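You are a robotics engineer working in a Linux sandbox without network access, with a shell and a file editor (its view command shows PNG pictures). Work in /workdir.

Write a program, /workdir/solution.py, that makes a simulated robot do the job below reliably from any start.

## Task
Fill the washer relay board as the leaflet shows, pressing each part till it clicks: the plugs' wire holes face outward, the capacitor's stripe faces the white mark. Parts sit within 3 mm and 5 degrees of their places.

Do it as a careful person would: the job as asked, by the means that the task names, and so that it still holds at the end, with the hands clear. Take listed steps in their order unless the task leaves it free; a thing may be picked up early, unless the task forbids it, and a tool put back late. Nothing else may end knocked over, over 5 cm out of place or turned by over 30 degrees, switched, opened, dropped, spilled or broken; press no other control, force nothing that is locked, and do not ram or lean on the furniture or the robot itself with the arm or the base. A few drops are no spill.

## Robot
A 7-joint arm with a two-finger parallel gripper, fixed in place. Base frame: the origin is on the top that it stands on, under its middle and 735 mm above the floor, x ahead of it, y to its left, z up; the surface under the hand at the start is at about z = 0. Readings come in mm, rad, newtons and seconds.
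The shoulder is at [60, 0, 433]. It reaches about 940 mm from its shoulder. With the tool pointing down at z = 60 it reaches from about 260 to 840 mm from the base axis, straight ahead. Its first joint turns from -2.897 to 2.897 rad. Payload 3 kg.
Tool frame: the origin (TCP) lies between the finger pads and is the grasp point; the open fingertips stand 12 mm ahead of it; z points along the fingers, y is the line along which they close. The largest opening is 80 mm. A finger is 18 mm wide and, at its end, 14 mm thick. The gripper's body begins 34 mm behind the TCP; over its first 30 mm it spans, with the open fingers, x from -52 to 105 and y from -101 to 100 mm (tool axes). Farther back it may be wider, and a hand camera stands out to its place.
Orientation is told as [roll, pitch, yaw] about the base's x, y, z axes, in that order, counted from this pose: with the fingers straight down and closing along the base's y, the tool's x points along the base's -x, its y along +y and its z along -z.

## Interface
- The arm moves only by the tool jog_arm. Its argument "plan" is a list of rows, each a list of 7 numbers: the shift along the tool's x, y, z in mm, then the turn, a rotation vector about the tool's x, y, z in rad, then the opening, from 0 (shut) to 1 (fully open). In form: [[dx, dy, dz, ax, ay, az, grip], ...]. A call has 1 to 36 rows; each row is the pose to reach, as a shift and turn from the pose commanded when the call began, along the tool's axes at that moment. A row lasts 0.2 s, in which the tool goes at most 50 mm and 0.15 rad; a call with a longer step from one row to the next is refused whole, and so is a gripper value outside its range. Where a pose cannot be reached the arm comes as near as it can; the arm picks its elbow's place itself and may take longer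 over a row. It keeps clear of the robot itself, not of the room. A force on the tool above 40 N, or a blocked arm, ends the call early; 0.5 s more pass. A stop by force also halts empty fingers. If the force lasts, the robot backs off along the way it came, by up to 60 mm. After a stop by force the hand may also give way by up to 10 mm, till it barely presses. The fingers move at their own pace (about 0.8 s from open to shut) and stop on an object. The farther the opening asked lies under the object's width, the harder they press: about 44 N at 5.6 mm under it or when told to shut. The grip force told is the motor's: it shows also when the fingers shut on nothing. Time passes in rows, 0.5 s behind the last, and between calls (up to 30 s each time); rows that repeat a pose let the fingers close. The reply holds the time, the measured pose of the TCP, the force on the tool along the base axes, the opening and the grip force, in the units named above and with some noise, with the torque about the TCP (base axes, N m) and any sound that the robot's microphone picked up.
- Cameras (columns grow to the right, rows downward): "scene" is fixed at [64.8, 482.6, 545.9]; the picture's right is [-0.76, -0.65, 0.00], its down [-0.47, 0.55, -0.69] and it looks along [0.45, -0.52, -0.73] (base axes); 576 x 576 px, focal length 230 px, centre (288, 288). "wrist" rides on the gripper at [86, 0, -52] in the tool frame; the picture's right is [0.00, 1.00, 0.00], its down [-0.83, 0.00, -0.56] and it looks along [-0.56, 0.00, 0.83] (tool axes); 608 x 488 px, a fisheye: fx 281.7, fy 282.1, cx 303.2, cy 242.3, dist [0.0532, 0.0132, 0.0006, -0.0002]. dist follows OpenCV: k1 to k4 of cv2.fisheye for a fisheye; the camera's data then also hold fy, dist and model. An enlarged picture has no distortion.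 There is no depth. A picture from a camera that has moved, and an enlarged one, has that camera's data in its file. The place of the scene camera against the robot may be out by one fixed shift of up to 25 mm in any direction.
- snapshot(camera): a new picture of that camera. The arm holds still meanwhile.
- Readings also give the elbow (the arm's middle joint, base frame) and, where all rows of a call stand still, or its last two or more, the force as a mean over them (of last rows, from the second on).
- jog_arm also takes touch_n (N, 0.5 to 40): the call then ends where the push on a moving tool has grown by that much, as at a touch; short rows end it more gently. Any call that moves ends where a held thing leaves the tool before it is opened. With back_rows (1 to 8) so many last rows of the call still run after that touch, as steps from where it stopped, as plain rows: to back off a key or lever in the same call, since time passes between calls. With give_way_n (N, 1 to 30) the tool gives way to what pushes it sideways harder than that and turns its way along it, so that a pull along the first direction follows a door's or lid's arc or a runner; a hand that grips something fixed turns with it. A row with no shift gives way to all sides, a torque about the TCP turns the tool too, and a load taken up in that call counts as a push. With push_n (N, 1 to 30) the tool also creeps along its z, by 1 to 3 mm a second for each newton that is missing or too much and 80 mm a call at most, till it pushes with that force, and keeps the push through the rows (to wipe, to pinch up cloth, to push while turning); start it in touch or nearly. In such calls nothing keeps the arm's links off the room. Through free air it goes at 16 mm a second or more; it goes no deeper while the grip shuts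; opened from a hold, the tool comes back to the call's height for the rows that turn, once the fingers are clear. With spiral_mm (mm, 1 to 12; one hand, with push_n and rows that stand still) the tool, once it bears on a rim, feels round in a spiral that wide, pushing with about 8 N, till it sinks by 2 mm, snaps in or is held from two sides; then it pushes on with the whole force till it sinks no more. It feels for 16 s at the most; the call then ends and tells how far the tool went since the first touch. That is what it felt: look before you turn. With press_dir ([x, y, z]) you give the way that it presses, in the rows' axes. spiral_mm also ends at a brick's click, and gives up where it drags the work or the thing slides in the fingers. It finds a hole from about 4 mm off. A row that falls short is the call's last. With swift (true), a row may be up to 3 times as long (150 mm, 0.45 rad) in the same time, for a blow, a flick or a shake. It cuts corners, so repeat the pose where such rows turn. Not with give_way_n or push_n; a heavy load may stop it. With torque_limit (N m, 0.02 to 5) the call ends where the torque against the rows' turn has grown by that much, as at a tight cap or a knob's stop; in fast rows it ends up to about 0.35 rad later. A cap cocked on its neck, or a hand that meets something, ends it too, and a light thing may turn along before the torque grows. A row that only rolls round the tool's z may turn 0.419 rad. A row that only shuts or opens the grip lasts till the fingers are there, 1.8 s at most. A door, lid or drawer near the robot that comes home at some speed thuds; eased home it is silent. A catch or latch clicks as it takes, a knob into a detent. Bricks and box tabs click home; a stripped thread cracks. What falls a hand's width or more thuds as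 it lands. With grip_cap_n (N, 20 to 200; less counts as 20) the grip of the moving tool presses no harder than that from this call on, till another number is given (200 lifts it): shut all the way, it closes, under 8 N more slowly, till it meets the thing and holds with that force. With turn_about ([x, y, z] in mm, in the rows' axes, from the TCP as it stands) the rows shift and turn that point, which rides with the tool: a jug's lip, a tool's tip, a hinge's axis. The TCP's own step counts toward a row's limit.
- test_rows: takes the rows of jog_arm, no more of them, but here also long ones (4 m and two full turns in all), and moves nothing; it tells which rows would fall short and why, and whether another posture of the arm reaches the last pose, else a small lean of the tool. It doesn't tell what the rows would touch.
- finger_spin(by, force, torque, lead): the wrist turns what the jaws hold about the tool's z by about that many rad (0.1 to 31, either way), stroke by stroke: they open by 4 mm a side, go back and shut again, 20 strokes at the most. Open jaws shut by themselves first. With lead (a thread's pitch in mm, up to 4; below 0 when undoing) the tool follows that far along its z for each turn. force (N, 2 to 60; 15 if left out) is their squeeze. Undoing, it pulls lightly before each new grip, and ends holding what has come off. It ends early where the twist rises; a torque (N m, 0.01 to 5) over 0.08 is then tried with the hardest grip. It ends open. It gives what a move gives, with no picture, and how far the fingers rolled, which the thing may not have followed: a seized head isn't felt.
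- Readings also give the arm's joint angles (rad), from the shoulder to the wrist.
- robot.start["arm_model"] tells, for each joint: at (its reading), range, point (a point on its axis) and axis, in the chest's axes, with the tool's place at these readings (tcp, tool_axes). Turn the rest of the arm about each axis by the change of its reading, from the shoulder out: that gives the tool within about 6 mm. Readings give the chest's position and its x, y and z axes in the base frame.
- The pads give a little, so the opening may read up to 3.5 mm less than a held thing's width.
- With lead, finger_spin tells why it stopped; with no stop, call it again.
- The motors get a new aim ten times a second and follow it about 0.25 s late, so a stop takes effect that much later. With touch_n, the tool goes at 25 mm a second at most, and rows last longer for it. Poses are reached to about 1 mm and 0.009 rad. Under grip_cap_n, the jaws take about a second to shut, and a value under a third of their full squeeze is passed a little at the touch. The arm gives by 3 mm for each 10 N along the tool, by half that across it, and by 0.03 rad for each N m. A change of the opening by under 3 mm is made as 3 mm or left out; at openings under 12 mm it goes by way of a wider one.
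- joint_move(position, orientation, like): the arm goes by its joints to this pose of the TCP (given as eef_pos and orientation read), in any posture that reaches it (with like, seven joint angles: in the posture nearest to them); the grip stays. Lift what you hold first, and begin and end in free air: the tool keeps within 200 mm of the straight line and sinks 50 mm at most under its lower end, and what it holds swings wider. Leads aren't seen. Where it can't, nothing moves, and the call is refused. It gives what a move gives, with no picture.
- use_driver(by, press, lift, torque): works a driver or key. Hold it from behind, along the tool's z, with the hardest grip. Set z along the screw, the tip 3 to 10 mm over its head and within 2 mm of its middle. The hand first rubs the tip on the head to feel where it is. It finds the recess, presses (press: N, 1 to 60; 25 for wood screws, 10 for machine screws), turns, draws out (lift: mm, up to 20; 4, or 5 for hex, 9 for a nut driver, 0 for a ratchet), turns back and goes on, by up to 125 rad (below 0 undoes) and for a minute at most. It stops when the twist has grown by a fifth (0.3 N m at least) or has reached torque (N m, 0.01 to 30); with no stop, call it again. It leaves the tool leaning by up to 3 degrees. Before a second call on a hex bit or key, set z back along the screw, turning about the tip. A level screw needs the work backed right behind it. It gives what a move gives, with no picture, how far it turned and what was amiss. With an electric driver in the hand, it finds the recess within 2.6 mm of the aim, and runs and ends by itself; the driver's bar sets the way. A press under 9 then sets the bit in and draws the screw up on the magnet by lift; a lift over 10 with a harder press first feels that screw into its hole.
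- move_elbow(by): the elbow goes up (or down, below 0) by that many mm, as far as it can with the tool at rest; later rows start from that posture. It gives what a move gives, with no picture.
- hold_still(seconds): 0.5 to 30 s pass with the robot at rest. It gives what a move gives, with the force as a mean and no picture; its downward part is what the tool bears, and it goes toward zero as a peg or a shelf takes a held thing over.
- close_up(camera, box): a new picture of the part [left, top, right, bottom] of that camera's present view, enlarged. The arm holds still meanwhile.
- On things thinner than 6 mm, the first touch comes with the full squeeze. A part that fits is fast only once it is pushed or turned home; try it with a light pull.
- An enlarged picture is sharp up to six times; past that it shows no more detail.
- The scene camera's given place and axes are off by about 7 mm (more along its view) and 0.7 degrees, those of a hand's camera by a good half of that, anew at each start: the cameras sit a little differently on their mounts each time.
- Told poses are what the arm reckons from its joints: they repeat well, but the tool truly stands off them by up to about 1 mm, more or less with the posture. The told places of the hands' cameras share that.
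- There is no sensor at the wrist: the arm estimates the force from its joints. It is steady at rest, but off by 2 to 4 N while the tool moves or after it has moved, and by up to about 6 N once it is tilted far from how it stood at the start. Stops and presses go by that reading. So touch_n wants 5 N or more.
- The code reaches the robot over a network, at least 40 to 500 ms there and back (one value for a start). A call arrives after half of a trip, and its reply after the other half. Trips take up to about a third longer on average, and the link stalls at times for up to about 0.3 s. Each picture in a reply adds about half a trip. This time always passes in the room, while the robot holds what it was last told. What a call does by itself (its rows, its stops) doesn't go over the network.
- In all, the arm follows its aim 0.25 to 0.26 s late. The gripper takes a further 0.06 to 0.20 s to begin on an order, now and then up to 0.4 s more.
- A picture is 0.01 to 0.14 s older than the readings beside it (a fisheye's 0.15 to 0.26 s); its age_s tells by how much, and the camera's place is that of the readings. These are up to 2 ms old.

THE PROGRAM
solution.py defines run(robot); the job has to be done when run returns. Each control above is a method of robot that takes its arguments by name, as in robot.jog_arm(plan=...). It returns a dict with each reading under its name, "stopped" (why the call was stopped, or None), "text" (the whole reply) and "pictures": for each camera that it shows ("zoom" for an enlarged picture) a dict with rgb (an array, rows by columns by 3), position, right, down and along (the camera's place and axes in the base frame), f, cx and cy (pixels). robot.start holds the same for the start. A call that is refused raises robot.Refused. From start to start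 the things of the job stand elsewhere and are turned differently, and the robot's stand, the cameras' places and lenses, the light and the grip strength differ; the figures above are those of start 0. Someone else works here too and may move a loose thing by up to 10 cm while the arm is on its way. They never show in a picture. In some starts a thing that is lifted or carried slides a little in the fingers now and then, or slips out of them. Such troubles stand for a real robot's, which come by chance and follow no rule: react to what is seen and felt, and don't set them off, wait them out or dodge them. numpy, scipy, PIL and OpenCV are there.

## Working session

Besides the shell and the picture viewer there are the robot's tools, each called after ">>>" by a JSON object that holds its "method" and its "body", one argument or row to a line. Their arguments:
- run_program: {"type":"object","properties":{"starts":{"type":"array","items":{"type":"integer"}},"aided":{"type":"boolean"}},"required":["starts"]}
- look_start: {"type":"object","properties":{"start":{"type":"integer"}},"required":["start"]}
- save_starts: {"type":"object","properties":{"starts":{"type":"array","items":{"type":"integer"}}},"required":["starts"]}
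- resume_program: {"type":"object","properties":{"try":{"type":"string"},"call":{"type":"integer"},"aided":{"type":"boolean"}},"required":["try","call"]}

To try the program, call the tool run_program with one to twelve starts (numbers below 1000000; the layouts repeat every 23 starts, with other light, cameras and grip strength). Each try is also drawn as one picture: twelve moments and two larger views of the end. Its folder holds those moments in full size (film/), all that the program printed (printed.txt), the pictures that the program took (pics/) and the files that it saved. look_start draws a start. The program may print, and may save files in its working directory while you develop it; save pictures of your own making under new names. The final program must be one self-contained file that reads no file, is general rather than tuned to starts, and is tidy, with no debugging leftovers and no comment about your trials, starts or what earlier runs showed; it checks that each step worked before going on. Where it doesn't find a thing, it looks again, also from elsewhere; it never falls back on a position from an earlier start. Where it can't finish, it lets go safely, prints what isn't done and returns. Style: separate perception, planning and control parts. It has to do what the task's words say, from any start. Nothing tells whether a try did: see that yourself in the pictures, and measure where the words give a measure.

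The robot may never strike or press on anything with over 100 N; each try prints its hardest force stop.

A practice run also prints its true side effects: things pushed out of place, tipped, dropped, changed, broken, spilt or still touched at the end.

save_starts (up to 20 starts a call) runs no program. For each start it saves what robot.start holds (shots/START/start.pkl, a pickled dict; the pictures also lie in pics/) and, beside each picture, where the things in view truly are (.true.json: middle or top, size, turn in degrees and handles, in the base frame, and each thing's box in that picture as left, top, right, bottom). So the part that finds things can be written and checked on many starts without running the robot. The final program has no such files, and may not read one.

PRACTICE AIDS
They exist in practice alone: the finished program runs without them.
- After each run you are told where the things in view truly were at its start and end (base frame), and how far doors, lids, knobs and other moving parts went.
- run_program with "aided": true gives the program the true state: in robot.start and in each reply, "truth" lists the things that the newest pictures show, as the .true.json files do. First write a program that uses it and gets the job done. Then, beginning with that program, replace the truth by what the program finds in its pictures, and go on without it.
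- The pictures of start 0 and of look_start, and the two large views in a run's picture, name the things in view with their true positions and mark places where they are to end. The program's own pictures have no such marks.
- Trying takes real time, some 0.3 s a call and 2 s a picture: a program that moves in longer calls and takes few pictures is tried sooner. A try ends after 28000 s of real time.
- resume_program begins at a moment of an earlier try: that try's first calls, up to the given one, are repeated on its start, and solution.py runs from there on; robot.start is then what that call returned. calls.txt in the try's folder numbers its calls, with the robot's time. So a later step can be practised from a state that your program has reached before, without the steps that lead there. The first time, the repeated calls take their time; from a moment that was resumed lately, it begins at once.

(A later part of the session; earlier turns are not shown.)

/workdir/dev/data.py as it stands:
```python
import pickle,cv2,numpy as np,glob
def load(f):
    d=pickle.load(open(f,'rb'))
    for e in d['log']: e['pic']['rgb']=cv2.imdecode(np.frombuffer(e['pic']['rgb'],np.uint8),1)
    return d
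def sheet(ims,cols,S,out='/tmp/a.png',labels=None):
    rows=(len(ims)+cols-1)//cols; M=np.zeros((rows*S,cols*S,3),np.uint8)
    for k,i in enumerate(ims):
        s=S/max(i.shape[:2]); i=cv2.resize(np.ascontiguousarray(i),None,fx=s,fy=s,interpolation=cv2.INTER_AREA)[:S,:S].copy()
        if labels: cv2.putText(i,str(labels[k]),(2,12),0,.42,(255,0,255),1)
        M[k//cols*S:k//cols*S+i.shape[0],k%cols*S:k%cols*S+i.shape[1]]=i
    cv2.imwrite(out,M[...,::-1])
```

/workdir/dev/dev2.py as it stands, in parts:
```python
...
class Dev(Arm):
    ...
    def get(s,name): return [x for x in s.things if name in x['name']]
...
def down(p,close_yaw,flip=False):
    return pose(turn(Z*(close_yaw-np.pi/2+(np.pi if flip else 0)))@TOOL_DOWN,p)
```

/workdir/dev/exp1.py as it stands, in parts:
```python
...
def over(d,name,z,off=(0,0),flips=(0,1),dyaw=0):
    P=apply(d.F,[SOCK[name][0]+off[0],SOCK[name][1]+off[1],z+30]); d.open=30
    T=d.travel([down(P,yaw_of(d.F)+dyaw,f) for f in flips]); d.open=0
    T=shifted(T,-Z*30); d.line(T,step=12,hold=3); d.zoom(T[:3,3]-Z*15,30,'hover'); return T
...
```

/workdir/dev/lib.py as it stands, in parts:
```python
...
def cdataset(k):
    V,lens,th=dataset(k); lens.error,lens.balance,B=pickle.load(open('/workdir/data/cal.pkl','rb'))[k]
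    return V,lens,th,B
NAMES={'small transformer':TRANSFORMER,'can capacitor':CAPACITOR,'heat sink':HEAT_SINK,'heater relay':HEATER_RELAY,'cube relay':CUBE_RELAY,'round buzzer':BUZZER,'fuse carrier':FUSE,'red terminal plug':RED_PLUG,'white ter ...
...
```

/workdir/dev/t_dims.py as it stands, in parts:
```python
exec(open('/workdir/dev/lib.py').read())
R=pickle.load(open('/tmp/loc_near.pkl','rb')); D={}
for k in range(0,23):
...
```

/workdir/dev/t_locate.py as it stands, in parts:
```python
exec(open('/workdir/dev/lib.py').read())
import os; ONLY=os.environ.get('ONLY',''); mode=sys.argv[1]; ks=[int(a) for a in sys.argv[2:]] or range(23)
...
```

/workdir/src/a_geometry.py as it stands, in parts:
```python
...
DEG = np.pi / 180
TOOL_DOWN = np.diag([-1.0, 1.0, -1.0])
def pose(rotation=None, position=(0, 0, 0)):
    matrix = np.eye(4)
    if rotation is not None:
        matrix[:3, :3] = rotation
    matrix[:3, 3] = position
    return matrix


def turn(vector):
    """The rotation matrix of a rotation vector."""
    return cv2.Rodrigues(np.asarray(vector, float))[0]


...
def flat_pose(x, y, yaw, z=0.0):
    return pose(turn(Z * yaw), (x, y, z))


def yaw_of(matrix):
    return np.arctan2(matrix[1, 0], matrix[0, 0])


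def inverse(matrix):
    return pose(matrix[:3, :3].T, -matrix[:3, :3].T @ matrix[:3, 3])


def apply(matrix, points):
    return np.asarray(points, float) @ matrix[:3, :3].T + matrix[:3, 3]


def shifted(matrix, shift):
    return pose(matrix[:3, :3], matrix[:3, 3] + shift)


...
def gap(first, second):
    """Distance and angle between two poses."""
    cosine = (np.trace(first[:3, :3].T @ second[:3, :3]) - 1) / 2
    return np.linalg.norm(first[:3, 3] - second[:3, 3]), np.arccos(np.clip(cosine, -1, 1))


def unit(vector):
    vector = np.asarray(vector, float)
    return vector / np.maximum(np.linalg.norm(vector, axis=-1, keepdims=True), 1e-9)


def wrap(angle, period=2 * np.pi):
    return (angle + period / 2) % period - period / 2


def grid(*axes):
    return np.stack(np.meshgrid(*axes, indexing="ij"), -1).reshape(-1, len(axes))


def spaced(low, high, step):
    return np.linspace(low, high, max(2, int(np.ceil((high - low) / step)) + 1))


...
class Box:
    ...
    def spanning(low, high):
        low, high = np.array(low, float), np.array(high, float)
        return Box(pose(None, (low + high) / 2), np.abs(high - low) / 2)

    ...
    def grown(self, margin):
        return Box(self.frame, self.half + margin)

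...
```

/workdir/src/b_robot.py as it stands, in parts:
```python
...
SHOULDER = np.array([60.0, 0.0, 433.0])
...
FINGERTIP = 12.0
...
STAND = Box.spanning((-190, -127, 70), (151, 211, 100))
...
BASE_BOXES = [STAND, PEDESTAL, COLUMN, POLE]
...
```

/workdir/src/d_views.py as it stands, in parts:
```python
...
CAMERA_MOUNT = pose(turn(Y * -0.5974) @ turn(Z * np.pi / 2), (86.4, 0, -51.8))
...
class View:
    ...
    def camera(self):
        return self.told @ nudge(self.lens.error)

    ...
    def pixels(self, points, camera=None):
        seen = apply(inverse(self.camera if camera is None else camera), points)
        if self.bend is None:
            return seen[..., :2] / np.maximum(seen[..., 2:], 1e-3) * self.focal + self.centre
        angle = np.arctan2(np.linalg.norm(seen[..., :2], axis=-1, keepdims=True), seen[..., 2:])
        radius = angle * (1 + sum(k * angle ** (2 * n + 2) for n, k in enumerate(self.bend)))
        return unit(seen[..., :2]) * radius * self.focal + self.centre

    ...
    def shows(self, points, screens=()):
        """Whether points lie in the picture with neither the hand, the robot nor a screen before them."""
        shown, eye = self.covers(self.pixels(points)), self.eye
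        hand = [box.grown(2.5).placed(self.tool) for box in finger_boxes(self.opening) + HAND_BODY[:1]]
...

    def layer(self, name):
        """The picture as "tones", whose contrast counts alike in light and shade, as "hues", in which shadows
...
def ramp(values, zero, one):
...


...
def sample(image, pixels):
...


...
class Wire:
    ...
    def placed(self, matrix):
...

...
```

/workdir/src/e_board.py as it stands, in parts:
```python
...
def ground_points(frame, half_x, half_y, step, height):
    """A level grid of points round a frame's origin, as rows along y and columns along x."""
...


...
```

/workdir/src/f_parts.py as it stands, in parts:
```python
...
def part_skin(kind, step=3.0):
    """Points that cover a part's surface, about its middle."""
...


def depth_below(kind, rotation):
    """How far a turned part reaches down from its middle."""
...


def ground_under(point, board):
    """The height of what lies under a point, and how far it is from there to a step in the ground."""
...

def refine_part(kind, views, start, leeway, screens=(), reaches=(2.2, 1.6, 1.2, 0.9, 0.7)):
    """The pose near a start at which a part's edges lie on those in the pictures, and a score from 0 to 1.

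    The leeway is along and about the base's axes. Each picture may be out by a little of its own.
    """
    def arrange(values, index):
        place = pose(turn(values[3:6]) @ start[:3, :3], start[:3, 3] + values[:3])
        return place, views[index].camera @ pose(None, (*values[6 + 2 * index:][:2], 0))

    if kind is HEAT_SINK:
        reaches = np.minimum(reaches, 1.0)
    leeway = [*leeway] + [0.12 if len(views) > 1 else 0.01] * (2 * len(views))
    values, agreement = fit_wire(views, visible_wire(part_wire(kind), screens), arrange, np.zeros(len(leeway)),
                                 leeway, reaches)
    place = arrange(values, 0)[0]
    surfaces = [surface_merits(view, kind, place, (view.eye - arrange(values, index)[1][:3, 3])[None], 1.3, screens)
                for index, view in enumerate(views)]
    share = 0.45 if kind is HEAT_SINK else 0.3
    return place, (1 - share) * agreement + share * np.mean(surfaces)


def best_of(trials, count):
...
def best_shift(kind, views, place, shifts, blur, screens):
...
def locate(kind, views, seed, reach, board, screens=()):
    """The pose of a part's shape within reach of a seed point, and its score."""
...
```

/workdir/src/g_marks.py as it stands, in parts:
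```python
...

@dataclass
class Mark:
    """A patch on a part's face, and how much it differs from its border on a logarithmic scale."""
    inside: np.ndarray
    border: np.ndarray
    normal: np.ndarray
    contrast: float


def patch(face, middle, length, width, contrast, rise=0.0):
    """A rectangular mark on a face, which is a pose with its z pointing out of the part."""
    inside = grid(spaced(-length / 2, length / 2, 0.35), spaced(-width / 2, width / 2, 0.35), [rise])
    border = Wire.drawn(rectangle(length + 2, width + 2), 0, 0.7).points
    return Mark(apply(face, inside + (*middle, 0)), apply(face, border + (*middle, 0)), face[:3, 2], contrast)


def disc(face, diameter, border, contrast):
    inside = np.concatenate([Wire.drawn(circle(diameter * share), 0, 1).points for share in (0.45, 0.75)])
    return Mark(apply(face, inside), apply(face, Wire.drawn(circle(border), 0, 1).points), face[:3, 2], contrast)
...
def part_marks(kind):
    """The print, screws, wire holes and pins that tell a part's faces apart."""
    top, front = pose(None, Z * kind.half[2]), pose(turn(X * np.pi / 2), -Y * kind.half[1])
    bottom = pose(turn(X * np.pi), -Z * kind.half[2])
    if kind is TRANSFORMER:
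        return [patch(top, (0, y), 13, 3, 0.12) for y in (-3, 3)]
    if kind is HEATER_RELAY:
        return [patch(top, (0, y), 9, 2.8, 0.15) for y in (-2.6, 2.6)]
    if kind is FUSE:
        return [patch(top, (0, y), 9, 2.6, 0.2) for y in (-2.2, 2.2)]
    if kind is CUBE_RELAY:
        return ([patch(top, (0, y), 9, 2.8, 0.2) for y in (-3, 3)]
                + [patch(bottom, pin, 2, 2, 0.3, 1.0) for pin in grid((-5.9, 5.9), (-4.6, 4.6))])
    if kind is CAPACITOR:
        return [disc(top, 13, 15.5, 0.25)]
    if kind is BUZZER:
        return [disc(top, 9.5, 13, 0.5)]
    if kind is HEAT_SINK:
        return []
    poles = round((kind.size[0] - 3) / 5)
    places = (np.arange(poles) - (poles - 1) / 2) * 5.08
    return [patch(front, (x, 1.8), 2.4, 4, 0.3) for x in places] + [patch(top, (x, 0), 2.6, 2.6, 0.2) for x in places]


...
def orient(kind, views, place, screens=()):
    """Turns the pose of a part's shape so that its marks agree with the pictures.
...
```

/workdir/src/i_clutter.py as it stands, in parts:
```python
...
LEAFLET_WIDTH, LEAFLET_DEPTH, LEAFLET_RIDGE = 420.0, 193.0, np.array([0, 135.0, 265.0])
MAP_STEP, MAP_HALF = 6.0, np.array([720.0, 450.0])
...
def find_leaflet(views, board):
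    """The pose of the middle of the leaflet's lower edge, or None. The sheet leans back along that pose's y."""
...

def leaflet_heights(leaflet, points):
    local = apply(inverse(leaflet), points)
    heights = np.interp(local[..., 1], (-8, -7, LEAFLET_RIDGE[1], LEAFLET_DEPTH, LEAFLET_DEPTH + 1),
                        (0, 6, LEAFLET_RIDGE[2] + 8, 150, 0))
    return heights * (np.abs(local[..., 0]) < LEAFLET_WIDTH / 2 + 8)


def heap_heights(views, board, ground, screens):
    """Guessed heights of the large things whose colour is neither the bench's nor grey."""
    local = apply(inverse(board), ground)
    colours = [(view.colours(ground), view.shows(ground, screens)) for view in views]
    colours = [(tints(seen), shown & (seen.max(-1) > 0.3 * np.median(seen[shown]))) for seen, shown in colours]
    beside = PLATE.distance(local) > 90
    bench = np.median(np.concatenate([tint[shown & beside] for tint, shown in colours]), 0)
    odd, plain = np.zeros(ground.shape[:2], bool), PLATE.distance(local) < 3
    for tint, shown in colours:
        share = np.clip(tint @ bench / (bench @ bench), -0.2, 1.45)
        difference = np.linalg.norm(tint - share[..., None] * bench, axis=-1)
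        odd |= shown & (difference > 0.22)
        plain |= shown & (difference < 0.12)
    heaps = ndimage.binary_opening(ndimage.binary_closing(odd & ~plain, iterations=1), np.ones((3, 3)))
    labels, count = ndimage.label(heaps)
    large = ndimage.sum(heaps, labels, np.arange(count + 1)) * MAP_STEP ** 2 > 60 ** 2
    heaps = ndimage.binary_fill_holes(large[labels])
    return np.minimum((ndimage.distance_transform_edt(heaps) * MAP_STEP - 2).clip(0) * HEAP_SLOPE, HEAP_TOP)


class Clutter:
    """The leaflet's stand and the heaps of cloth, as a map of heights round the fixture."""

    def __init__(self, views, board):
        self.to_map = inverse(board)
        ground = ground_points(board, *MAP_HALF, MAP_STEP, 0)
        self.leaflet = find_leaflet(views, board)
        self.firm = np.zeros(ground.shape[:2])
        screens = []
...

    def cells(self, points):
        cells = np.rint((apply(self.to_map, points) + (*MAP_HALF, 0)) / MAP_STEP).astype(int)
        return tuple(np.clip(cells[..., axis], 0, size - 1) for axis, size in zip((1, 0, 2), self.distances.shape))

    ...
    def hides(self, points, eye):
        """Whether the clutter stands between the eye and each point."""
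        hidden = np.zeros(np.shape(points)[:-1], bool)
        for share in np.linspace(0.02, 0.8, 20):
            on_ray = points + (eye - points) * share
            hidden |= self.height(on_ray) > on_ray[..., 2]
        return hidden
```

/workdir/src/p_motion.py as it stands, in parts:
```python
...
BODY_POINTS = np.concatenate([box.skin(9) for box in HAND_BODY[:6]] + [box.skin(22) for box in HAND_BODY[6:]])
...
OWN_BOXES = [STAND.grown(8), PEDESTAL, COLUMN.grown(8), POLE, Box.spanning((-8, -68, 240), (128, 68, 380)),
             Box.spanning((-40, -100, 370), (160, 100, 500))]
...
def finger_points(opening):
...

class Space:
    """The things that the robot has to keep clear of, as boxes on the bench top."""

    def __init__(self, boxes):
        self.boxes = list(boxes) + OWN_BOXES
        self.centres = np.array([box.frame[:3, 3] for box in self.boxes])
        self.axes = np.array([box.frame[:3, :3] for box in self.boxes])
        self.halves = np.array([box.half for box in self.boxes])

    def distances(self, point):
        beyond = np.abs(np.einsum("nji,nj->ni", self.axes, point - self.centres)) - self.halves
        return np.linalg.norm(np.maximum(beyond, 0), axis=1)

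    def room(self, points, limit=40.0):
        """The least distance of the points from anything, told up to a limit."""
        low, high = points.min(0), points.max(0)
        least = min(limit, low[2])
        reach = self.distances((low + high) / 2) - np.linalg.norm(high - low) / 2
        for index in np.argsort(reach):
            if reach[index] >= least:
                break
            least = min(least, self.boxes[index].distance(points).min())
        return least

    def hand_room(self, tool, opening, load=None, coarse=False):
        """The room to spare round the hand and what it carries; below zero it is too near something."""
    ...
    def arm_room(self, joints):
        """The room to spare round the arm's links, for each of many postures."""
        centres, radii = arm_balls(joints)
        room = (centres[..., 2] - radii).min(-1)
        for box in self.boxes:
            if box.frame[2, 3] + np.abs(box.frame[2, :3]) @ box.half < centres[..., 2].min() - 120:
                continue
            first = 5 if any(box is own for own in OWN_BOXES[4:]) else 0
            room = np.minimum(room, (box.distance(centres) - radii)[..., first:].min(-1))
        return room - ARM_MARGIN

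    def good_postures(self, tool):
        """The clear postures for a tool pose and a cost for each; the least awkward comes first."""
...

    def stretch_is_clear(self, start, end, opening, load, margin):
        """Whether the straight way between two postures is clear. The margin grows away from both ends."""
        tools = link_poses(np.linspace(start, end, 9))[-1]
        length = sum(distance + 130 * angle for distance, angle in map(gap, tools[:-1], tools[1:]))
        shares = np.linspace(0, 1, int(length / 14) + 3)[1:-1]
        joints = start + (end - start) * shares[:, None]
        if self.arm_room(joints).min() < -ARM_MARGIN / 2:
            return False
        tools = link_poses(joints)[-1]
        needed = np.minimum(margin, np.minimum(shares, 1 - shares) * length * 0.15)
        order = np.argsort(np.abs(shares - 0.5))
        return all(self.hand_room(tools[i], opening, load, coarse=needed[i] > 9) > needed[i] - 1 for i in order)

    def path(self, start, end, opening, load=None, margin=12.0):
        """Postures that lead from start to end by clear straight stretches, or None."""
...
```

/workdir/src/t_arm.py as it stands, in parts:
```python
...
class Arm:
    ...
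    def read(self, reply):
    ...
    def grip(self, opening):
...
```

View /tmp/a.png

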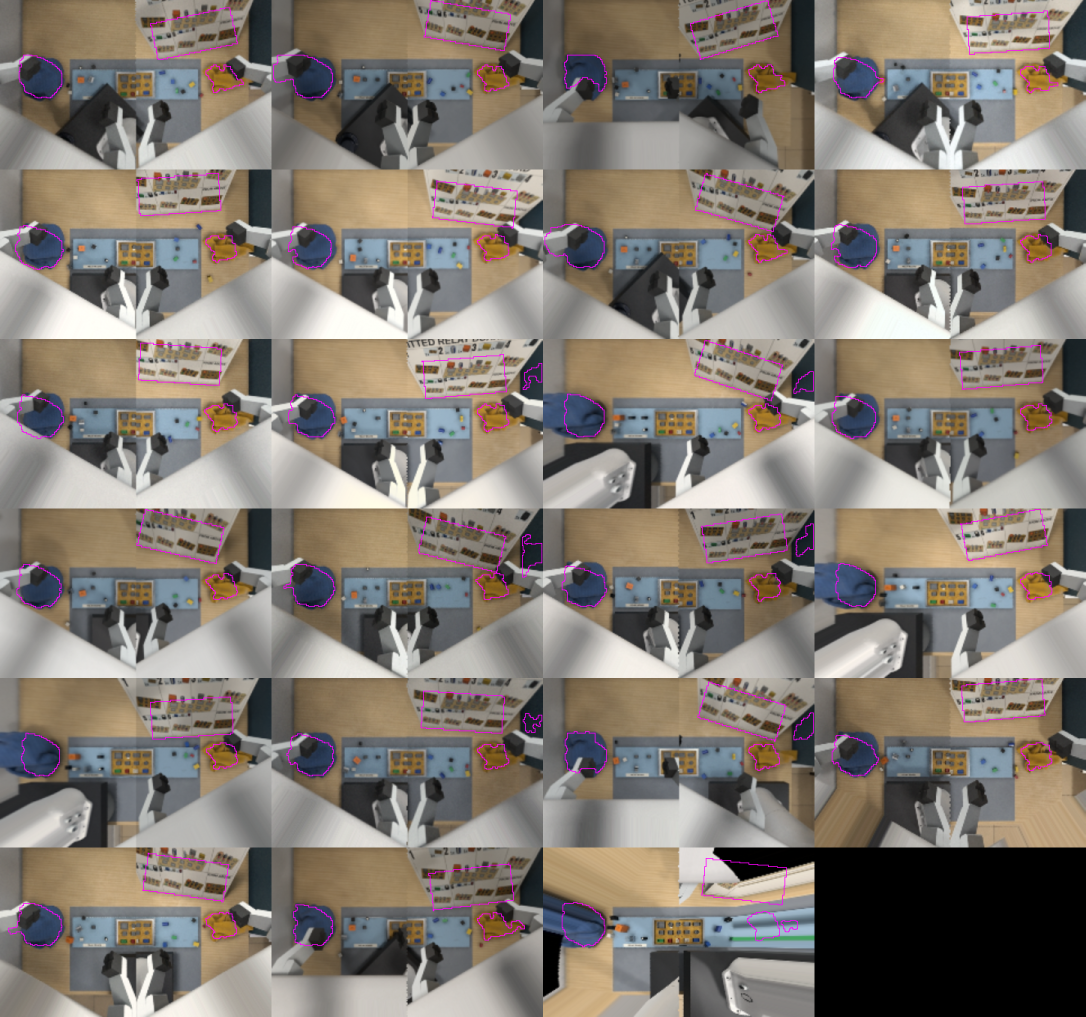

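```bash
cd /workdir
python3 - <<'EOF'
s=open('src/i_clutter.py').read()
a=s.index('def leaflet_heights'); b=s.index('def heap_heights')
s=s[:a]+'''def leaflet_boxes(leaflet):
    lean = np.arctan2(*LEAFLET_RIDGE[1:])
    half = LEAFLET_WIDTH / 2 + 6
    sheet = Box.spanning((-half, -4, 0), (half, 90, np.linalg.norm(LEAFLET_RIDGE) + 5)).placed(pose(turn(X * -lean)))
    return [box.placed(leaflet) for box in (sheet, Box.spanning((-half, 80, 0), (half, LEAFLET_DEPTH, 160)))]


'''+s[b:]
a=s.index('class Clutter'); b=s.index('    def cells')
s=s[:a]+'''class Heaps:
    """The heaps of cloth, as a map of heights round the fixture."""

    def __init__(self, views, board, screens):
        self.to_map = inverse(board)
        self.heights = heap_heights(views, board, ground_points(board, *MAP_HALF, MAP_STEP, 0), screens)
        free = np.arange(0, 330, MAP_STEP) >= self.heights[..., None]
        free[0, 0, 0] = False
        self.distances = np.float32(np.where(free, ndimage.distance_transform_edt(free) - 0.5,
                                             0.5 - ndimage.distance_transform_edt(~free)) * MAP_STEP)

'''+s[b:]
s=s.replace("Whether the clutter stands","Whether a heap stands")
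open('src/i_clutter.py','w').write(s)

s=open('src/f_parts.py').read()
s=s.replace('''def refine_part(kind, views, start, leeway, screens=(), reaches=(2.2, 1.6, 1.2, 0.9, 0.7)):''','''def refine_part(kind, views, start, leeway, screens=(), axes=np.eye(3)):''')
s=s.replace('''The leeway is along and about the base's axes.''','''The leeway is along and about the given axes.''')
s=s.replace('''pose(turn(values[3:6]) @ start[:3, :3], start[:3, 3] + values[:3])''','''pose(turn(axes @ values[3:6]) @ start[:3, :3], start[:3, 3] + axes @ values[:3])''')
s=s.replace('''    if kind is HEAT_SINK:
        reaches = np.minimum(reaches, 1.0)
''','''    reaches = np.minimum((2.2, 1.6, 1.2, 0.9, 0.7), 1.0 if kind is HEAT_SINK else 9)
''')
s+='''

def stands_round(kind, place):
    """Whether a part looks the same after any turn about the vertical."""
    return kind.round and abs(place[2, 2]) > 0.95


def relocate(kind, view, place, reach, screens=()):
    """The pose and score of a part that should rest about as it did, within reach of where it was."""
    shifts = grid(*[spaced(-reach, reach, 1.5)] * 2, [0])
    angles = [0] if stands_round(kind, place) else np.arange(-2, 3) * min(reach, 6) * DEG
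    trials = [best_shift(kind, [view], pose(turn(Z * angle) @ place[:3, :3], place[:3, 3]), shifts, 0.9, screens)
              for angle in angles]
    leeway = (3, 3, 0.1, 0.002, 0.002, 1e-4 if stands_round(kind, place) else 0.2)
    return max((refine_part(kind, [view], start, leeway, screens) for start in best_of(trials, 2)), key=lambda fit: fit[1])


def locate_held(kind, view, held):
    """The pose in the tool's frame and the score of a part that may have slid or swung between the pads."""
    axes, place = view.tool[:3, :3], view.tool @ held
    start, score = refine_part(kind, [view], place, (0.5, 0.3, 0.5, 0.01, 0.03, 0.01), axes=axes)
    if score < 0.7 or gap(start, place)[0] > 1.2:
        shifts = grid(spaced(-8, 8, 1.0), [0], spaced(-4, 11, 1.0)) @ axes.T
        trials = [best_shift(kind, [view], pose(turn(axes[:, 1] * angle) @ place[:3, :3], place[:3, 3]), shifts, 0.7, ())
                  for angle in np.arange(-32, 33, 4) * DEG]
        for trial in best_of(trials, 4):
            slid, slid_score = refine_part(kind, [view], trial, (2, 0.3, 2, 0.01, 0.1, 0.01), axes=axes)
            if slid_score > score + 0.02:
                start, score = slid, slid_score
    return inverse(view.tool) @ start, score
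'''
open('src/f_parts.py','w').write(s)

s=open('src/g_marks.py').read()
s+='''

def face_stripe(views, place, screens=()):
    """Turns a standing capacitor's pose about its axis till the stripe looks along -y. Also gives how clear that is."""
    radius, top = CAPACITOR.half[1:]
    angles = np.arange(360) * DEG
    ring = np.column_stack([np.sin(angles), -np.cos(angles), 0 * angles])
    pale, weight, vents = np.zeros(360), np.full(360, 1e-3), np.zeros(360)
    for view in views:
        bands = [(ring * (radius - 0.7) + Z * top, 0 * ring + Z)] + [(ring * radius + Z * z, ring) for z in (-4, 4, 11)]
        for points, normals in bands:
            points = apply(place, points)
            facing = (normals @ place[:3, :3].T * unit(view.eye - points)).sum(1)
            trust = ramp(facing, 0.25, 0.6) * view.shows(points, screens)
            pale += trust * (1 - sample(view.layer("blue"), view.pixels(points))[:, 0])
            weight += trust
        for spoke in np.arange(2.0, 5.1, 0.5):
            points = apply(place, ring * spoke + Z * top)
            tones = sample(view.layer("tones"), view.pixels(points))[:, 1]
            vents += (ndimage.median_filter(tones, 45, mode="wrap") - tones) * view.shows(points, screens)
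    off = np.abs(wrap(angles))
    window = np.where(off < STRIPE_ANGLE / 2, 1.0, np.where(off < STRIPE_ANGLE, -1.0, 0.0))
    match = np.array([np.roll(window, step) @ (pale / weight) for step in range(360)]) / (window > 0).sum()
    near = match.argmax() + np.arange(-12, 13)
    cross = ndimage.gaussian_filter1d(vents.reshape(4, 90).sum(0), 2, mode="wrap")[near % 90]
    return place @ flat_pose(0, 0, near[cross.argmax()] * DEG), match.max()
'''
s=s.replace('''@dataclass
class Mark:''','''STRIPE_ANGLE = 44 * DEG


@dataclass
class Mark:''')
open('src/g_marks.py','w').write(s)

s=open('src/p_motion.py').read()
s=s.replace('''    """The things that the robot has to keep clear of, as boxes on the bench top."""

    def __init__(self, boxes):
        self.boxes = list(boxes) + OWN_BOXES
''','''    """The things that the robot has to keep clear of: boxes on the bench top, and heaps that may give a little."""

    def __init__(self, boxes, heaps=None, give=0.0):
        self.boxes, self.heaps, self.give = list(boxes) + OWN_BOXES, heaps, give
''')
s=s.replace('''        least = min(limit, low[2])
''','''        least = min(limit, low[2], self.heaps.distance(points).min() + self.give if self.heaps else limit)
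''')
s=s.replace('''        room = (centres[..., 2] - radii).min(-1)
''','''        room = (centres[..., 2] - radii).min(-1)
        if self.heaps:
            room = np.minimum(room, (self.heaps.distance(centres) - radii).min(-1) + self.give)
''')
s=s.replace('''class Space:''','''@dataclass
class Reach:
    """A pose of the tool with its opening, the shift from which it comes straight there, and the postures for that."""
    tool: np.ndarray
    opening: float
    back: np.ndarray
    joints: np.ndarray
    costs: np.ndarray

    @property
    def start(self):
        return shifted(self.tool, self.back)

    def costs_from(self, joints):
        return self.costs + 0.3 * np.linalg.norm(self.joints - joints[..., None, :], axis=-1)


class Space:''')
s=s.replace('''    def stretch_is_clear(''','''    def reach(self, tool, openings, rise=0.0, load=None, upright=False):
        """How to come to a pose from a height above it, with the first opening that has room; or None."""
        for opening in openings:
            room = self.hand_room(tool, opening)
            if room <= 0:
                continue
            for back in [Z * rise] + [tool[:3, 2] * rise / tool[2, 2]] * (-0.98 < tool[2, 2] < -0.5 and not upright):
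                if (all(self.hand_room(shifted(tool, back * share), opening) > 0 for share in (0.25, 0.5, 0.75) if rise)
                        and self.hand_room(shifted(tool, back), opening, load) > 2):
                    joints, costs = self.good_postures(shifted(tool, back))
                    if rise and len(joints):
                        below, below_costs = self.good_postures(tool)
                        apart = np.abs(joints[:, None] - below).max(-1)
                        costs = (costs + np.where(apart < 0.4, below_costs + apart, np.inf).min(1, initial=np.inf)) / 2
                    if np.isfinite(costs).any():
                        tight = max(3 - room, 0) / 4 + 0.4 * (opening != openings[0])
                        return Reach(tool, opening, back, joints[np.isfinite(costs)], costs[np.isfinite(costs)] + tight)
        return None

    def stretch_is_clear(''')
open('src/p_motion.py','w').write(s)
EOF
cat > src/q_scene.py <<'EOF'


# ======================================================================================
# Planning: what is known of the bench, and from where to look at it
# ======================================================================================

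# The arm keeps to the part of the bench round the fixture. These boxes fence it in, in the fixture's first axes.
FENCE = [Box.spanning((-2000, 385, 0), (2000, 900, 2000)), Box.spanning((-1200, -2000, 0), (-610, 900, 2000)),
         Box.spanning((590, -2000, 0), (1500, 900, 260))]
SOCKET_BLOCK = Box.spanning((*-FRAME.half[:2], 0), (*FRAME.half[:2], SOCKET_TOP))


@dataclass(eq=False)
class Part:
    """A part on the bench, with the near pictures taken since it last moved. It is sure once they tell how it lies."""
    kind: Kind
    place: np.ndarray
    sure: bool = False
    socket: Socket = None
    views: list = field(default_factory=list)

    @property
    def middle(self):
        return self.place[:3, 3]

    @property
    def box(self):
        return self.kind.box.grown(0 if self.sure else 3).placed(self.place)

    @property
    def skin(self):
        return apply(self.place, part_skin(self.kind))

    @property
    def lean(self):
        """How far it is tipped from resting on a face."""
        if self.kind.round:
            return abs(wrap(np.arccos(np.clip(self.place[2, 2], -1, 1)), np.pi / 2))
        return np.arccos(min(np.abs(self.place[2, :3]).max(), 1))

    @property
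    def upright(self):
        return self.place[2, 2] > np.cos(5 * DEG)


class Scene:
    """The fixture, the parts and the other things on the bench."""

    def __init__(self, board, furniture, heaps):
        self.home, self.board, self.heaps = board, board, heaps
        self.furniture = furniture + [box.placed(board) for box in FENCE]
        self.parts = []
        self.failed_reaches = []
        self.kept_free = []

    def loose(self, kind=None):
        return [part for part in self.parts if part.socket is None and kind in (None, part.kind)]

    def missing(self):
        return [kind for kind in KINDS
                if sum(part.kind is kind for part in self.parts) < sum(socket.kind is kind for socket in SOCKETS)]

    def empty_sockets(self):
        return [socket for socket in SOCKETS if all(part.socket is not socket for part in self.parts)]

    def move_board(self, board, riders=()):
        """Takes a new pose of the board, along with the fitted parts and the others that ride on the fixture."""
        for part in self.parts:
            if part.socket or part in riders:
                part.place, part.views = board @ inverse(self.board) @ part.place, []
        self.board = board

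    def riders(self):
        return [part for part in self.loose() if part.skin[:, 2].min() > PLATE_TOP / 2
                and ground_under(part.middle, self.board)[0] > 0]

    def boxes(self, without=None):
        return ([box.placed(self.board) for box in (PLATE, SOCKET_BLOCK)]
                + [part.box for part in self.parts if part is not without] + self.furniture)

    def space(self, without=None, give=0.0):
        return Space(self.boxes(without), self.heaps, give)

    def screens(self, point, without=None, within=110):
        """The parts that may hide something near a point."""
        return [part.box for part in self.parts if part is not without and np.linalg.norm(part.middle - point) < within]

    def reluctance(self, tool):
        """An added cost for poses like those at which something went wrong."""
        return 2.0 * sum(distance < 14 and angle < 0.3 for distance, angle in (gap(tool, old) for old in self.failed_reaches))


@dataclass
class Sight:
    """A way to look at a point: along a bearing and down from an elevation, with the point off the picture's middle."""
    bearing: float
    elevation: float
    distance: float
    cost: float = 0.0
    off_middle: float = 0.0

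    def tool(self, point):
        ahead = turn(Z * self.bearing)
        along = ahead @ (np.cos(self.elevation), 0, -np.sin(self.elevation))
        right = ahead @ Y
        axes = np.column_stack([right, np.cross(along, right), along]) @ turn(X * self.off_middle)
        return pose(axes, point - along * self.distance) @ inverse(CAMERA_MOUNT)


BEARINGS = np.arange(0, 360, 20) * DEG


def plan_look(space, joints, opening, point, sights, load=None, targets=None, screens=()):
    """The way to the cheapest of some sights, or None. Sights from which targets are hidden cost more."""
    options = []
    for sight in sights:
        tool = sight.tool(point)
        hidden = 0.0
        if targets is not None:
            eye = apply(tool, CAMERA_MOUNT[:3, 3])
            hidden = np.any([screen.hides(targets, eye) for screen in [*screens, *BASE_BOXES]], 0).mean()
        if hidden < 0.6:
            options.append((sight.cost + 4 * hidden, tool))
    found = []
    for cost, tool in sorted(options, key=lambda option: option[0]):
        if len(found) >= 14 and cost > min(found)[0] - 0.3:
            break
        reach = space.reach(tool, [opening], load=load) if space.hand_room(tool, opening, load, coarse=True) > 9 else None
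        if reach:
            costs = reach.costs_from(joints)
            found.append((cost + costs.min(), tuple(reach.joints[costs.argmin()])))
    ways = (space.path(joints, np.array(posture), opening, load) for _, posture in sorted(found)[:5])
    return next((way for way in ways if way is not None), None)


def overhead_sights(height):
    return [Sight(bearing, elevation * DEG, height, (90 - elevation) / 25, 12 * DEG)
            for elevation in (90, 75, 60) for bearing in BEARINGS]


def part_sights(part):
    """Ways to look at a part from near by: from above first, then aslant and from other sides than before."""
    before = [unit(part.middle - view.eye) for view in part.views]
    sights = []
    for elevation, bearing, distance in itertools.product((78, 60, 45, 35), BEARINGS, (170, 220)):
        along = turn(Z * bearing) @ (np.cos(elevation * DEG), 0, -np.sin(elevation * DEG))
        cost = (distance - 170) / 70 + sum(6 * max(along @ old - 0.72, 0) / 0.28 for old in before)
        if not before:
            cost += (78 - elevation) / 22
        else:
            wanted = part.place[:3, 1 if abs(part.place[2, 2]) > 0.7 else 2]
            cost += abs(elevation - 45) / 25 + (len(before) < 3) * 1.5 * (1 - abs(unit(along * (1, 1, 0)) @ wanted))
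        sights.append(Sight(bearing, elevation * DEG, distance, cost, -4 * DEG if elevation < 70 else 6 * DEG))
    return sights
EOF
cat > src/r_moves.py <<'EOF'


# ======================================================================================
# Planning: grips, and where to put a part
# ======================================================================================

PAD = grid(spaced(-8, 8, 1.6), [0], spaced(-4, 11.2, 1.6))
FITTING_TILTS = np.array([0, -12, 12, -22, 22, -30, 30, 38]) * DEG
TILT_LIMITS = (-30 * DEG, 46 * DEG)
HOVER = 17.0


@dataclass
class Move:
    """Taking a part, and bringing it to a socket or to a place on the bench."""
    part: Part
    take: Reach
    bring: Reach
    way: list
    socket: Socket = None
    rests: np.ndarray = None

    @property
    def held(self):
        return inverse(self.take.tool) @ self.part.place


def tool_pose(point, closing, tilt, tip, back=0.0):
    """A tool that closes along a bearing, is tilted about that line, and has its fingers' lowest edge at a height.

    A tilt above zero raises the camera. The tool stands over the point, or back from it towards the wrist.
    """
    axes = turn(Z * (closing - np.pi / 2)) @ TOOL_DOWN @ turn(Y * tilt)
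    height = tip + FINGERTIP * np.cos(tilt) + 9 * abs(np.sin(tilt))
    return pose(axes, point * (1, 1, 0) + Z * height - back * np.sign(tilt) * turn(Z * closing) @ Y)


def pad_share(kind, held):
    """The share of a pad that bears on a held part."""
    points = apply(inverse(held), PAD)
    inside = kind.box.distance(points) < 0
    if kind.round and abs(held[1, 2]) < 0.7:
        return 2.5 * np.mean(inside & (np.linalg.norm(points[:, :2], axis=1) < 3))
    return inside.mean()


def span_between_pads(kind, held):
    """From where to where a part reaches along the line on which the fingers close."""
    points = apply(held, part_skin(kind, 1.5))
    across = points[np.abs(points[:, 0]) < max(12, np.abs(points[:, 0]).min() + 3), 1]
    return across.min(), across.max()


def width_of(kind, held):
    return np.ptp(span_between_pads(kind, held))


def load_of(kind, held):
    return apply(held, part_skin(kind, 5.0))


def taking(space, part, tool, play=(14, 10, 7)):
    """How to take a part with the tool at a pose, or None."""
    held = inverse(tool) @ part.place
    tips = apply(tool, finger_points(20))[:, 2].min()
    width = width_of(part.kind, held)
    return space.reach(tool, [width + extra for extra in play], part.skin[:, 2].max() - tips + 14, load_of(part.kind, held))


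def connect(space, part, joints, opening, pairs):
    """The cheapest pair of reaches between which the arm can carry a part, and the way to the first; or None."""
    options = []
    for cost, take, bring in pairs:
        costs = take.costs_from(joints)[:, None] + bring.costs_from(take.joints)
        first, second = np.unravel_index(costs.argmin(), costs.shape)
        options.append((cost + costs.min(), take, bring, take.joints[first], bring.joints[second]))
    around = Space(space.boxes[:-len(OWN_BOXES)] + [part.box], space.heaps, space.give)
    for _, take, bring, first, second in sorted(options, key=lambda option: option[0])[:4]:
        held = inverse(take.tool) @ part.place
        way = around.path(joints, first, take.opening)
        if way is not None and space.path(first, second, width_of(part.kind, held), load_of(part.kind, held)) is not None:
            return take, bring, way
    return None


def seating_reaches(space, board, socket):
    """The ways for the hand to hold a part in its socket, with a cost for each; the simplest come first."""
    seat, kind = board @ socket.seat, socket.kind
    closings = np.arange(0, 360, 30 if kind.round else 90) * DEG
    for tilt, closing in itertools.product(FITTING_TILTS, closings):
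        for clearance in (3, 7, 11):
            tool = tool_pose(seat[:3, 3], yaw_of(seat) + closing, tilt, SOCKET_TOP + clearance)
            held = inverse(tool) @ seat
            share = pad_share(kind, held)
            width = width_of(kind, held)
            reach = share > 0.22 and space.reach(tool, (width + 9, width + 5), 36, load_of(kind, held), upright=True)
            if reach:
                yield abs(tilt) / (11 * DEG) + max(0.6 - share, 0) * 2 + 0.3 * abs(np.sin(closing)), reach
                break


def fitting_pairs(scene, space, part, socket, seatings):
    """Pairs of reaches that take an upright part as it stands and hold it in its socket."""
    standing = flat_pose(*part.middle[:2], yaw_of(part.place), part.middle[2])
    spins = [0] if part.kind.keyed else np.arange(0, 360, 30 if part.kind.round else 180) * DEG
    for (cost, bring), spin in itertools.product(seatings, spins):
        tool = standing @ flat_pose(0, 0, spin) @ inverse(scene.board @ socket.seat) @ bring.tool
        take = taking(space, part, tool)
        if take:
            yield cost + scene.reluctance(tool) + scene.reluctance(bring.tool), take, bring


def plan_fitting(scene, space, part, socket, seatings, joints, opening):
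    pairs = list(itertools.islice(fitting_pairs(scene, space, part, socket, seatings), 14))
    found = connect(space, part, joints, opening, pairs)
    return found and Move(part, *found, socket=socket)


def free_places(scene, part):
    """Points on the bench or the plate with room round them, the handiest first."""
    places = []
    others = [box for box in scene.boxes(part)[1:]] + [STAND.grown((0, 0, 90))]
    for point in apply(scene.home, grid(np.arange(-375, 376, 30), np.arange(-240, 301, 30), [0])):
        ground, step_distance = ground_under(point, scene.board)
        point[2] = ground
        room = min(scene.heaps.distance(point), *(box.distance(point) for box in others))
        radius = np.linalg.norm(point[:2] - SHOULDER[:2])
        swept = ground == 0 and any(PLATE.placed(board).distance(point) < 45 for board in scene.kept_free)
        if step_distance > 36 and room > 42 and 220 < radius < 680 and not swept:
            errand = np.linalg.norm(point - part.middle) + 0.7 * np.linalg.norm(point - scene.board[:3, 3])
            places.append((errand / 330 + max(140 - room, 0) / 45 + abs(radius - 420) / 400, point))
    return [point for _, point in sorted(places, key=lambda place: place[0])]


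def tipping_angle(kind, rotation, way):
    """How far a part that rests with a rotation can be tipped along a level way before it falls over."""
    return np.arctan2(np.abs(way @ rotation) @ kind.half, depth_below(kind, rotation))


def tumbling_grips(part):
    """Tilted grips after which a level turn of the wrist sets the part down a quarter turn nearer to upright.

    Gives a cost, the tool's pose, and its tilt on setting down.
    """
    ground = part.skin[:, 2].min()
    if abs(part.place[2, 2]) < 0.5:
        sides = [part.place[:3, 2]]
    else:
        sides = [part.place[:3, axis] * sign for axis in (1, 0) for sign in (1, -1)]
    for side in sides:
        bearing = np.arctan2(side[1], side[0])
        turned = turn(np.cross(unit(side * (1, 1, 0)), Z) * np.pi / 2) @ part.place[:3, :3]
        most = tipping_angle(part.kind, turned, side)
        for tilt, lean, back, tip in itertools.product(np.array([46, 42, -30, -26]) * DEG, np.array([13, 17, 21]) * DEG,
                                                       (1, 3, 5, 7), (1.8, 4, 10.8)):
            last = tilt - np.sign(tilt) * (np.pi / 2 - lean)
            if lean < 0.62 * most and TILT_LIMITS[0] - 0.02 < last < TILT_LIMITS[1] + 0.02:
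                tool = tool_pose(part.middle, bearing + np.sign(tilt) * np.pi / 2, tilt, ground + tip, back)
                share = pad_share(part.kind, inverse(tool) @ part.place)
                if share > 0.17:
                    yield 3 * (0.6 - share) + 2 * lean / most, tool, last


def carrying_grips(part):
    """Grips that take a part as it lies; those that are out of line with it swing it round as they shut."""
    skin = part.skin
    flat = [axis for axis in part.place[:3, :3].T if abs(axis[2]) < 0.75]
    aligned = [np.arctan2(axis[1], axis[0]) + turned for axis in flat for turned in (0, np.pi)]
    low, high = skin[:, 2].min(), skin[:, 2].max()
    tips = sorted({max(low, 0) + 2.2, *(tip for tip in (PLATE_TOP + 1.6, SOCKET_TOP + 1.6, high - 9, high - 5) if tip > low + 4)})
    for closing in aligned + list(np.arange(0, 360, 12) * DEG):
        askew = 0 if stands_round(part.kind, part.place) else min(abs(wrap(closing - other)) for other in aligned)
        for tilt, tip in itertools.product(np.array([0, 14, -14, 28, -27, 40]) * DEG, tips):
            tool = tool_pose(part.middle, closing, tilt, tip)
            tool = tool @ pose(None, Y * np.mean(span_between_pads(part.kind, inverse(tool) @ part.place)))
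            share = pad_share(part.kind, inverse(tool) @ part.place)
            if share > 0.08:
                yield 4 * max(0.45 - share, 0) + askew / (14 * DEG) + abs(tilt) / (25 * DEG), tool, tilt


def setting_down(kind, held, tilt, point, closing):
    """The tool's pose at which a held part touches the ground at a point, and the pose in which the part comes to rest."""
    tool = tool_pose(np.zeros(3), closing, tilt, 0)
    skin = apply(tool @ held, part_skin(kind))
    place = tool @ held
    tool = shifted(tool, point - (*place[:2, 3], skin[:, 2].min()))
    place = tool @ held
    if kind.round and abs(place[2, 2]) < 0.7:
        up = unit(Z - place[2, 2] * place[:3, 2])
    else:
        up = place[:3, np.abs(place[2, :3]).argmax()]
        up = up * np.sign(up[2])
    righting = turn(unit(np.cross(up, Z)) * np.arccos(min(up[2], 1)))
    pivot = apply(place, part_skin(kind))
    pivot = pivot[pivot[:, 2] < point[2] + 0.3].mean(0)
    rotation = righting @ place[:3, :3]
    middle = pivot + righting @ (place[:3, 3] - pivot)
    return tool, pose(rotation, (*middle[:2], point[2] + depth_below(kind, rotation)))


def setting_reaches(scene, space, part, held, tilt, closing, wanted):
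    """Ways to set a held part down at a tilt of the tool such that it is wanted where it comes to rest."""
    width, load = width_of(part.kind, held), load_of(part.kind, held)
    for point in free_places(scene, part)[:40]:
        count = 0
        for swing in sorted(np.arange(-180, 180, 30) * DEG, key=abs):
            tool, rests = setting_down(part.kind, held, tilt, point, closing + swing)
            reach = not scene.reluctance(tool) and space.reach(tool, (width + 16, width + 10), 42, load)
            if reach and reach.costs.min() < 1.5 and wanted(Part(part.kind, rests, True)):
                yield reach, rests
                count += 1
                if count == 3:
                    break


def plan_setting(scene, space, part, grips, wanted, joints, opening):
    """A move with one of some grips to a free place, or None."""
    tried = 0
    for cost, tool, tilt in sorted(((cost + scene.reluctance(tool), tool, tilt) for cost, tool, tilt in grips),
                                   key=lambda grip: grip[0]):
        held = inverse(tool) @ part.place
        trial = setting_down(part.kind, held, tilt, np.zeros(3), 0)[0]
        if apply(trial, np.concatenate([finger_points(20), BODY_POINTS - Z * 0]))[:, 2].min() < 1.5 and tilt != 0:
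            continue
        take = taking(space, part, tool)
        if not take or take.costs.min() > 2.5 + tried:
            continue
        closing = np.arctan2(tool[1, 1], tool[0, 1])
        options = list(itertools.islice(setting_reaches(scene, space, part, held, tilt, closing, wanted), 6))
        found = connect(space, part, joints, opening, [(0.08 * rank, take, reach) for rank, (reach, _) in enumerate(options)])
        if found:
            return Move(part, *found, rests=next(rests for reach, rests in options if reach is found[1]))
        tried += 1
        if tried == 4:
            break
    return None


def plan_move(scene, part, socket, joints, opening):
    """The next move that brings a part nearer to its socket, or just onto free ground if there is none; or None."""
    for give in (0, 14, 35):
        space = scene.space(part, give)
        seatings = list(itertools.islice(seating_reaches(space, scene.board, socket), 12)) if socket else []

        def wanted(resting):
            if resting.upright:
                return not socket or any(fitting_pairs(scene, space, resting, socket, seatings[:4]))
            grips = sorted(tumbling_grips(resting), key=lambda grip: grip[0])[:8]
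            return any(taking(space, resting, tool) for _, tool, _ in grips)

        move = None
        if part.upright and socket:
            move = plan_fitting(scene, space, part, socket, seatings, joints, opening)
        elif not part.upright and part.lean < 5 * DEG:
            move = plan_setting(scene, space, part, tumbling_grips(part), wanted, joints, opening)
        move = move or plan_setting(scene, space, part, carrying_grips(part), wanted, joints, opening)
        if move:
            return move
    return None
EOF
cat > dev/mkscenes.py <<'EOF'
exec(open('/workdir/dev/lib.py').read())
R=pickle.load(open('/tmp/loc_near.pkl','rb')); out={}
for k in range(int(sys.argv[1]),23,2):
    V,lens,th,B=cdataset(k); vs=V['over']+V.get('map',[])+V['station']
    L=find_leaflet(vs,B); fb=leaflet_boxes(L); H=Heaps(vs,B,fb); parts=[]
    for t in th:
        if t['name'] not in NAMES: continue
        kind=NAMES[t['name']]; P=np.array(t['centre'],float)
        ok=lambda m:[v for v in V.get(m+':'+t['name'],[]) if np.linalg.norm(v.P-P)<6 and v.shows(P+grid((-8,8),(-8,8),[0])).mean()>.7 and v.rgb.std()>12 and not H.hides(P[None],v.eye)[0] and not any(Box.spanning(*b).placed(B).hides(P[None],v.eye)[0] for b in [((-600,-60,0),(-385,160,125))])]
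        near=ok('near'); far=ok('far')[:1]; use=near if len(near)>1 else near+far
        if not use: print(k,t['name'],'unseen'); T=pose(turn(Z*t['yaw']*DEG)@turn(X*t['tilt']*DEG),P)
        else:
            T,sc=locate(kind,use,P,3,B); T,a,b=orient(kind,near+far,T); tilt=np.degrees(np.arccos(T[2,2]))
            if abs(tilt-t['tilt'])>6 or np.abs(T[:3,3]-P).max()>2.5: print(k,t['name'],round(tilt),t['tilt'],(T[:3,3]-P).round(1),round(sc,2),len(near),len(far))
        parts.append((KINDS.index(kind),T))
    H.distances=H.distances.astype(np.float16)
    pickle.dump((B,L,vars(H),parts),open(f'/workdir/data/scene{k}.pkl','wb'))
EOF
cat >> dev/lib.py <<'EOF'
def scene_of(k):
    B,L,h,parts=pickle.load(open(f'/workdir/data/scene{k}.pkl','rb'))
    H=Heaps.__new__(Heaps); vars(H).update(h); H.distances=H.distances.astype(np.float32)
    S=Scene(B,leaflet_boxes(L),H); S.parts=[Part(KINDS[i],T,True) for i,T in parts]; return S
EOF
rm data/clutter.pkl; time (python3 dev/mkscenes.py 0 > /tmp/o1 & python3 dev/mkscenes.py 1 >/tmp/o2; wait; cat /tmp/o1 /tmp/o2)
```

```text
4 heat sink 70 57 [-1.2 -0.3 -4.3] 0.62 1 1
14 heat sink 6 0 [1.1 0.3 0.9] 0.59 1 1
13 round buzzer 94 0 [ 0.1 -0.5 -1.3] 0.63 2 1
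15 round buzzer 90 92 [-2.5  1.  -2.8] 0.58 1 1
19 small transformer 23 22 [ 1.2 -1.4  3.2] 0.81 1 1
real	1m54.521s
user	3m39.266s
sys	0m1.521s
```

```bash
cd /workdir && cat > dev/t_plan.py <<'EOF'
exec(open('/workdir/dev/lib.py').read())
def desc(T): return f"{np.degrees(np.arcsin(T[2,0])):.0f}"
def dry(S,k,q=np.array([0,-.2,0,2.3,0,1.0,-.3])):
    t0=time.time(); log=[]
    for s in SOCKETS:
        row=''
        for it in range(5):
            for p in S.loose(s.kind):
                m=plan_move(S,p,s,q,80)
                if m: break
            if not m: row+='NOPLAN'+str(apply(inverse(S.home),p.middle).round()); S.parts.remove(p); break
            q=m.bring.joints[m.bring.costs_from(m.way[-1]).argmin()]
            if m.socket: p.place,p.socket=S.board@s.seat,s; row+='I'+(desc(m.bring.tool) if abs(m.bring.tool[2,0])>.01 else ''); break
            flip=abs(m.rests[2,2]-p.place[2,2])>.7 and p.lean<.09
            row+=('F' if flip else 'M')+desc(m.take.tool)+','; p.place=m.rests
        log.append(s.name+':'+row)
    print(k,round(time.time()-t0),' '.join(log),flush=True)
if __name__=='__main__' and sys.argv[0].endswith('t_plan.py'):
    for k in map(int,sys.argv[1:]): dry(scene_of(k),k)
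EOF
export OMP_NUM_THREADS=1 OPENBLAS_NUM_THREADS=1; time (timeout 500 python3 dev/t_plan.py 18 4 8 10 12 14 16 20 22 > /tmp/o1 2>&1 & timeout 500 python3 dev/t_plan.py 2 5 7 9 11 13 15 17 19 >/tmp/o2 2>&1; wait; cat /tmp/o1 /tmp/o2)
```

```text
Traceback (most recent call last):
  File "/workdir/dev/t_plan.py", line 19, in <module>
    for k in map(int,sys.argv[1:]): dry(scene_of(k),k)
                                    ~~~^^^^^^^^^^^^^^^
  File "/workdir/dev/t_plan.py", line 9, in dry
    m=plan_move(S,p,s,q,80)
  File "/workdir/src/r_moves.py", line 243, in plan_move
    seatings = list(itertools.islice(seating_reaches(space, scene.board, socket), 12)) if socket else []
               ~~~~^^^^^^^^^^^^^^^^^^^^^^^^^^^^^^^^^^^^^^^^^^^^^^^^^^^^^^^^^^^^^^^^^^^
  File "/workdir/src/r_moves.py", line 96, in seating_reaches
    reach = share > 0.22 and space.reach(tool, (width + 9, width + 5), 36, load_of(kind, held), upright=True)
                             ~~~~~~~~~~~^^^^^^^^^^^^^^^^^^^^^^^^^^^^^^^^^^^^^^^^^^^^^^^^^^^^^^^^^^^^^^^^^^^^^
  File "/workdir/src/p_motion.py", line 104, in reach
    for back in [Z * rise] + [tool[:3, 2] * rise / tool[2, 2]] * (-0.98 < tool[2, 2] < -0.5 and not upright):
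                             ~~~~~~~~~~~~~~~~~~~~~~~~~~~~~~~~~~^~~~~~~~~~~~~~~~~~~~~~~~~~~~~~~~~~~~~~~~~~~~~
TypeError: can't multiply sequence by non-int of type 'numpy.bool'
Traceback (most recent call last):
  File "/workdir/dev/t_plan.py", line 19, in <module>
    for k in map(int,sys.argv[1:]): dry(scene_of(k),k)
                                    ~~~^^^^^^^^^^^^^^^
  File "/workdir/dev/t_plan.py", line 9, in dry
    m=plan_move(S,p,s,q,80)
  File "/workdir/src/r_moves.py", line 243, in plan_move
    seatings = list(itertools.islice(seating_reaches(space, scene.board, socket), 12)) if socket else []
               ~~~~^^^^^^^^^^^^^^^^^^^^^^^^^^^^^^^^^^^^^^^^^^^^^^^^^^^^^^^^^^^^^^^^^^^
  File "/workdir/src/r_moves.py", line 96, in seating_reaches
    reach = share > 0.22 and space.reach(tool, (width + 9, width + 5), 36, load_of(kind, held), upright=True)
                             ~~~~~~~~~~~^^^^^^^^^^^^^^^^^^^^^^^^^^^^^^^^^^^^^^^^^^^^^^^^^^^^^^^^^^^^^^^^^^^^^
  File "/workdir/src/p_motion.py", line 104, in reach
    for back in [Z * rise] + [tool[:3, 2] * rise / tool[2, 2]] * (-0.98 < tool[2, 2] < -0.5 and not upright):
                             ~~~~~~~~~~~~~~~~~~~~~~~~~~~~~~~~~~^~~~~~~~~~~~~~~~~~~~~~~~~~~~~~~~~~~~~~~~~~~~~
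TypeError: can't multiply sequence by non-int of type 'numpy.bool'
real	0m0.452s
user	0m0.807s
sys	0m0.066s
```

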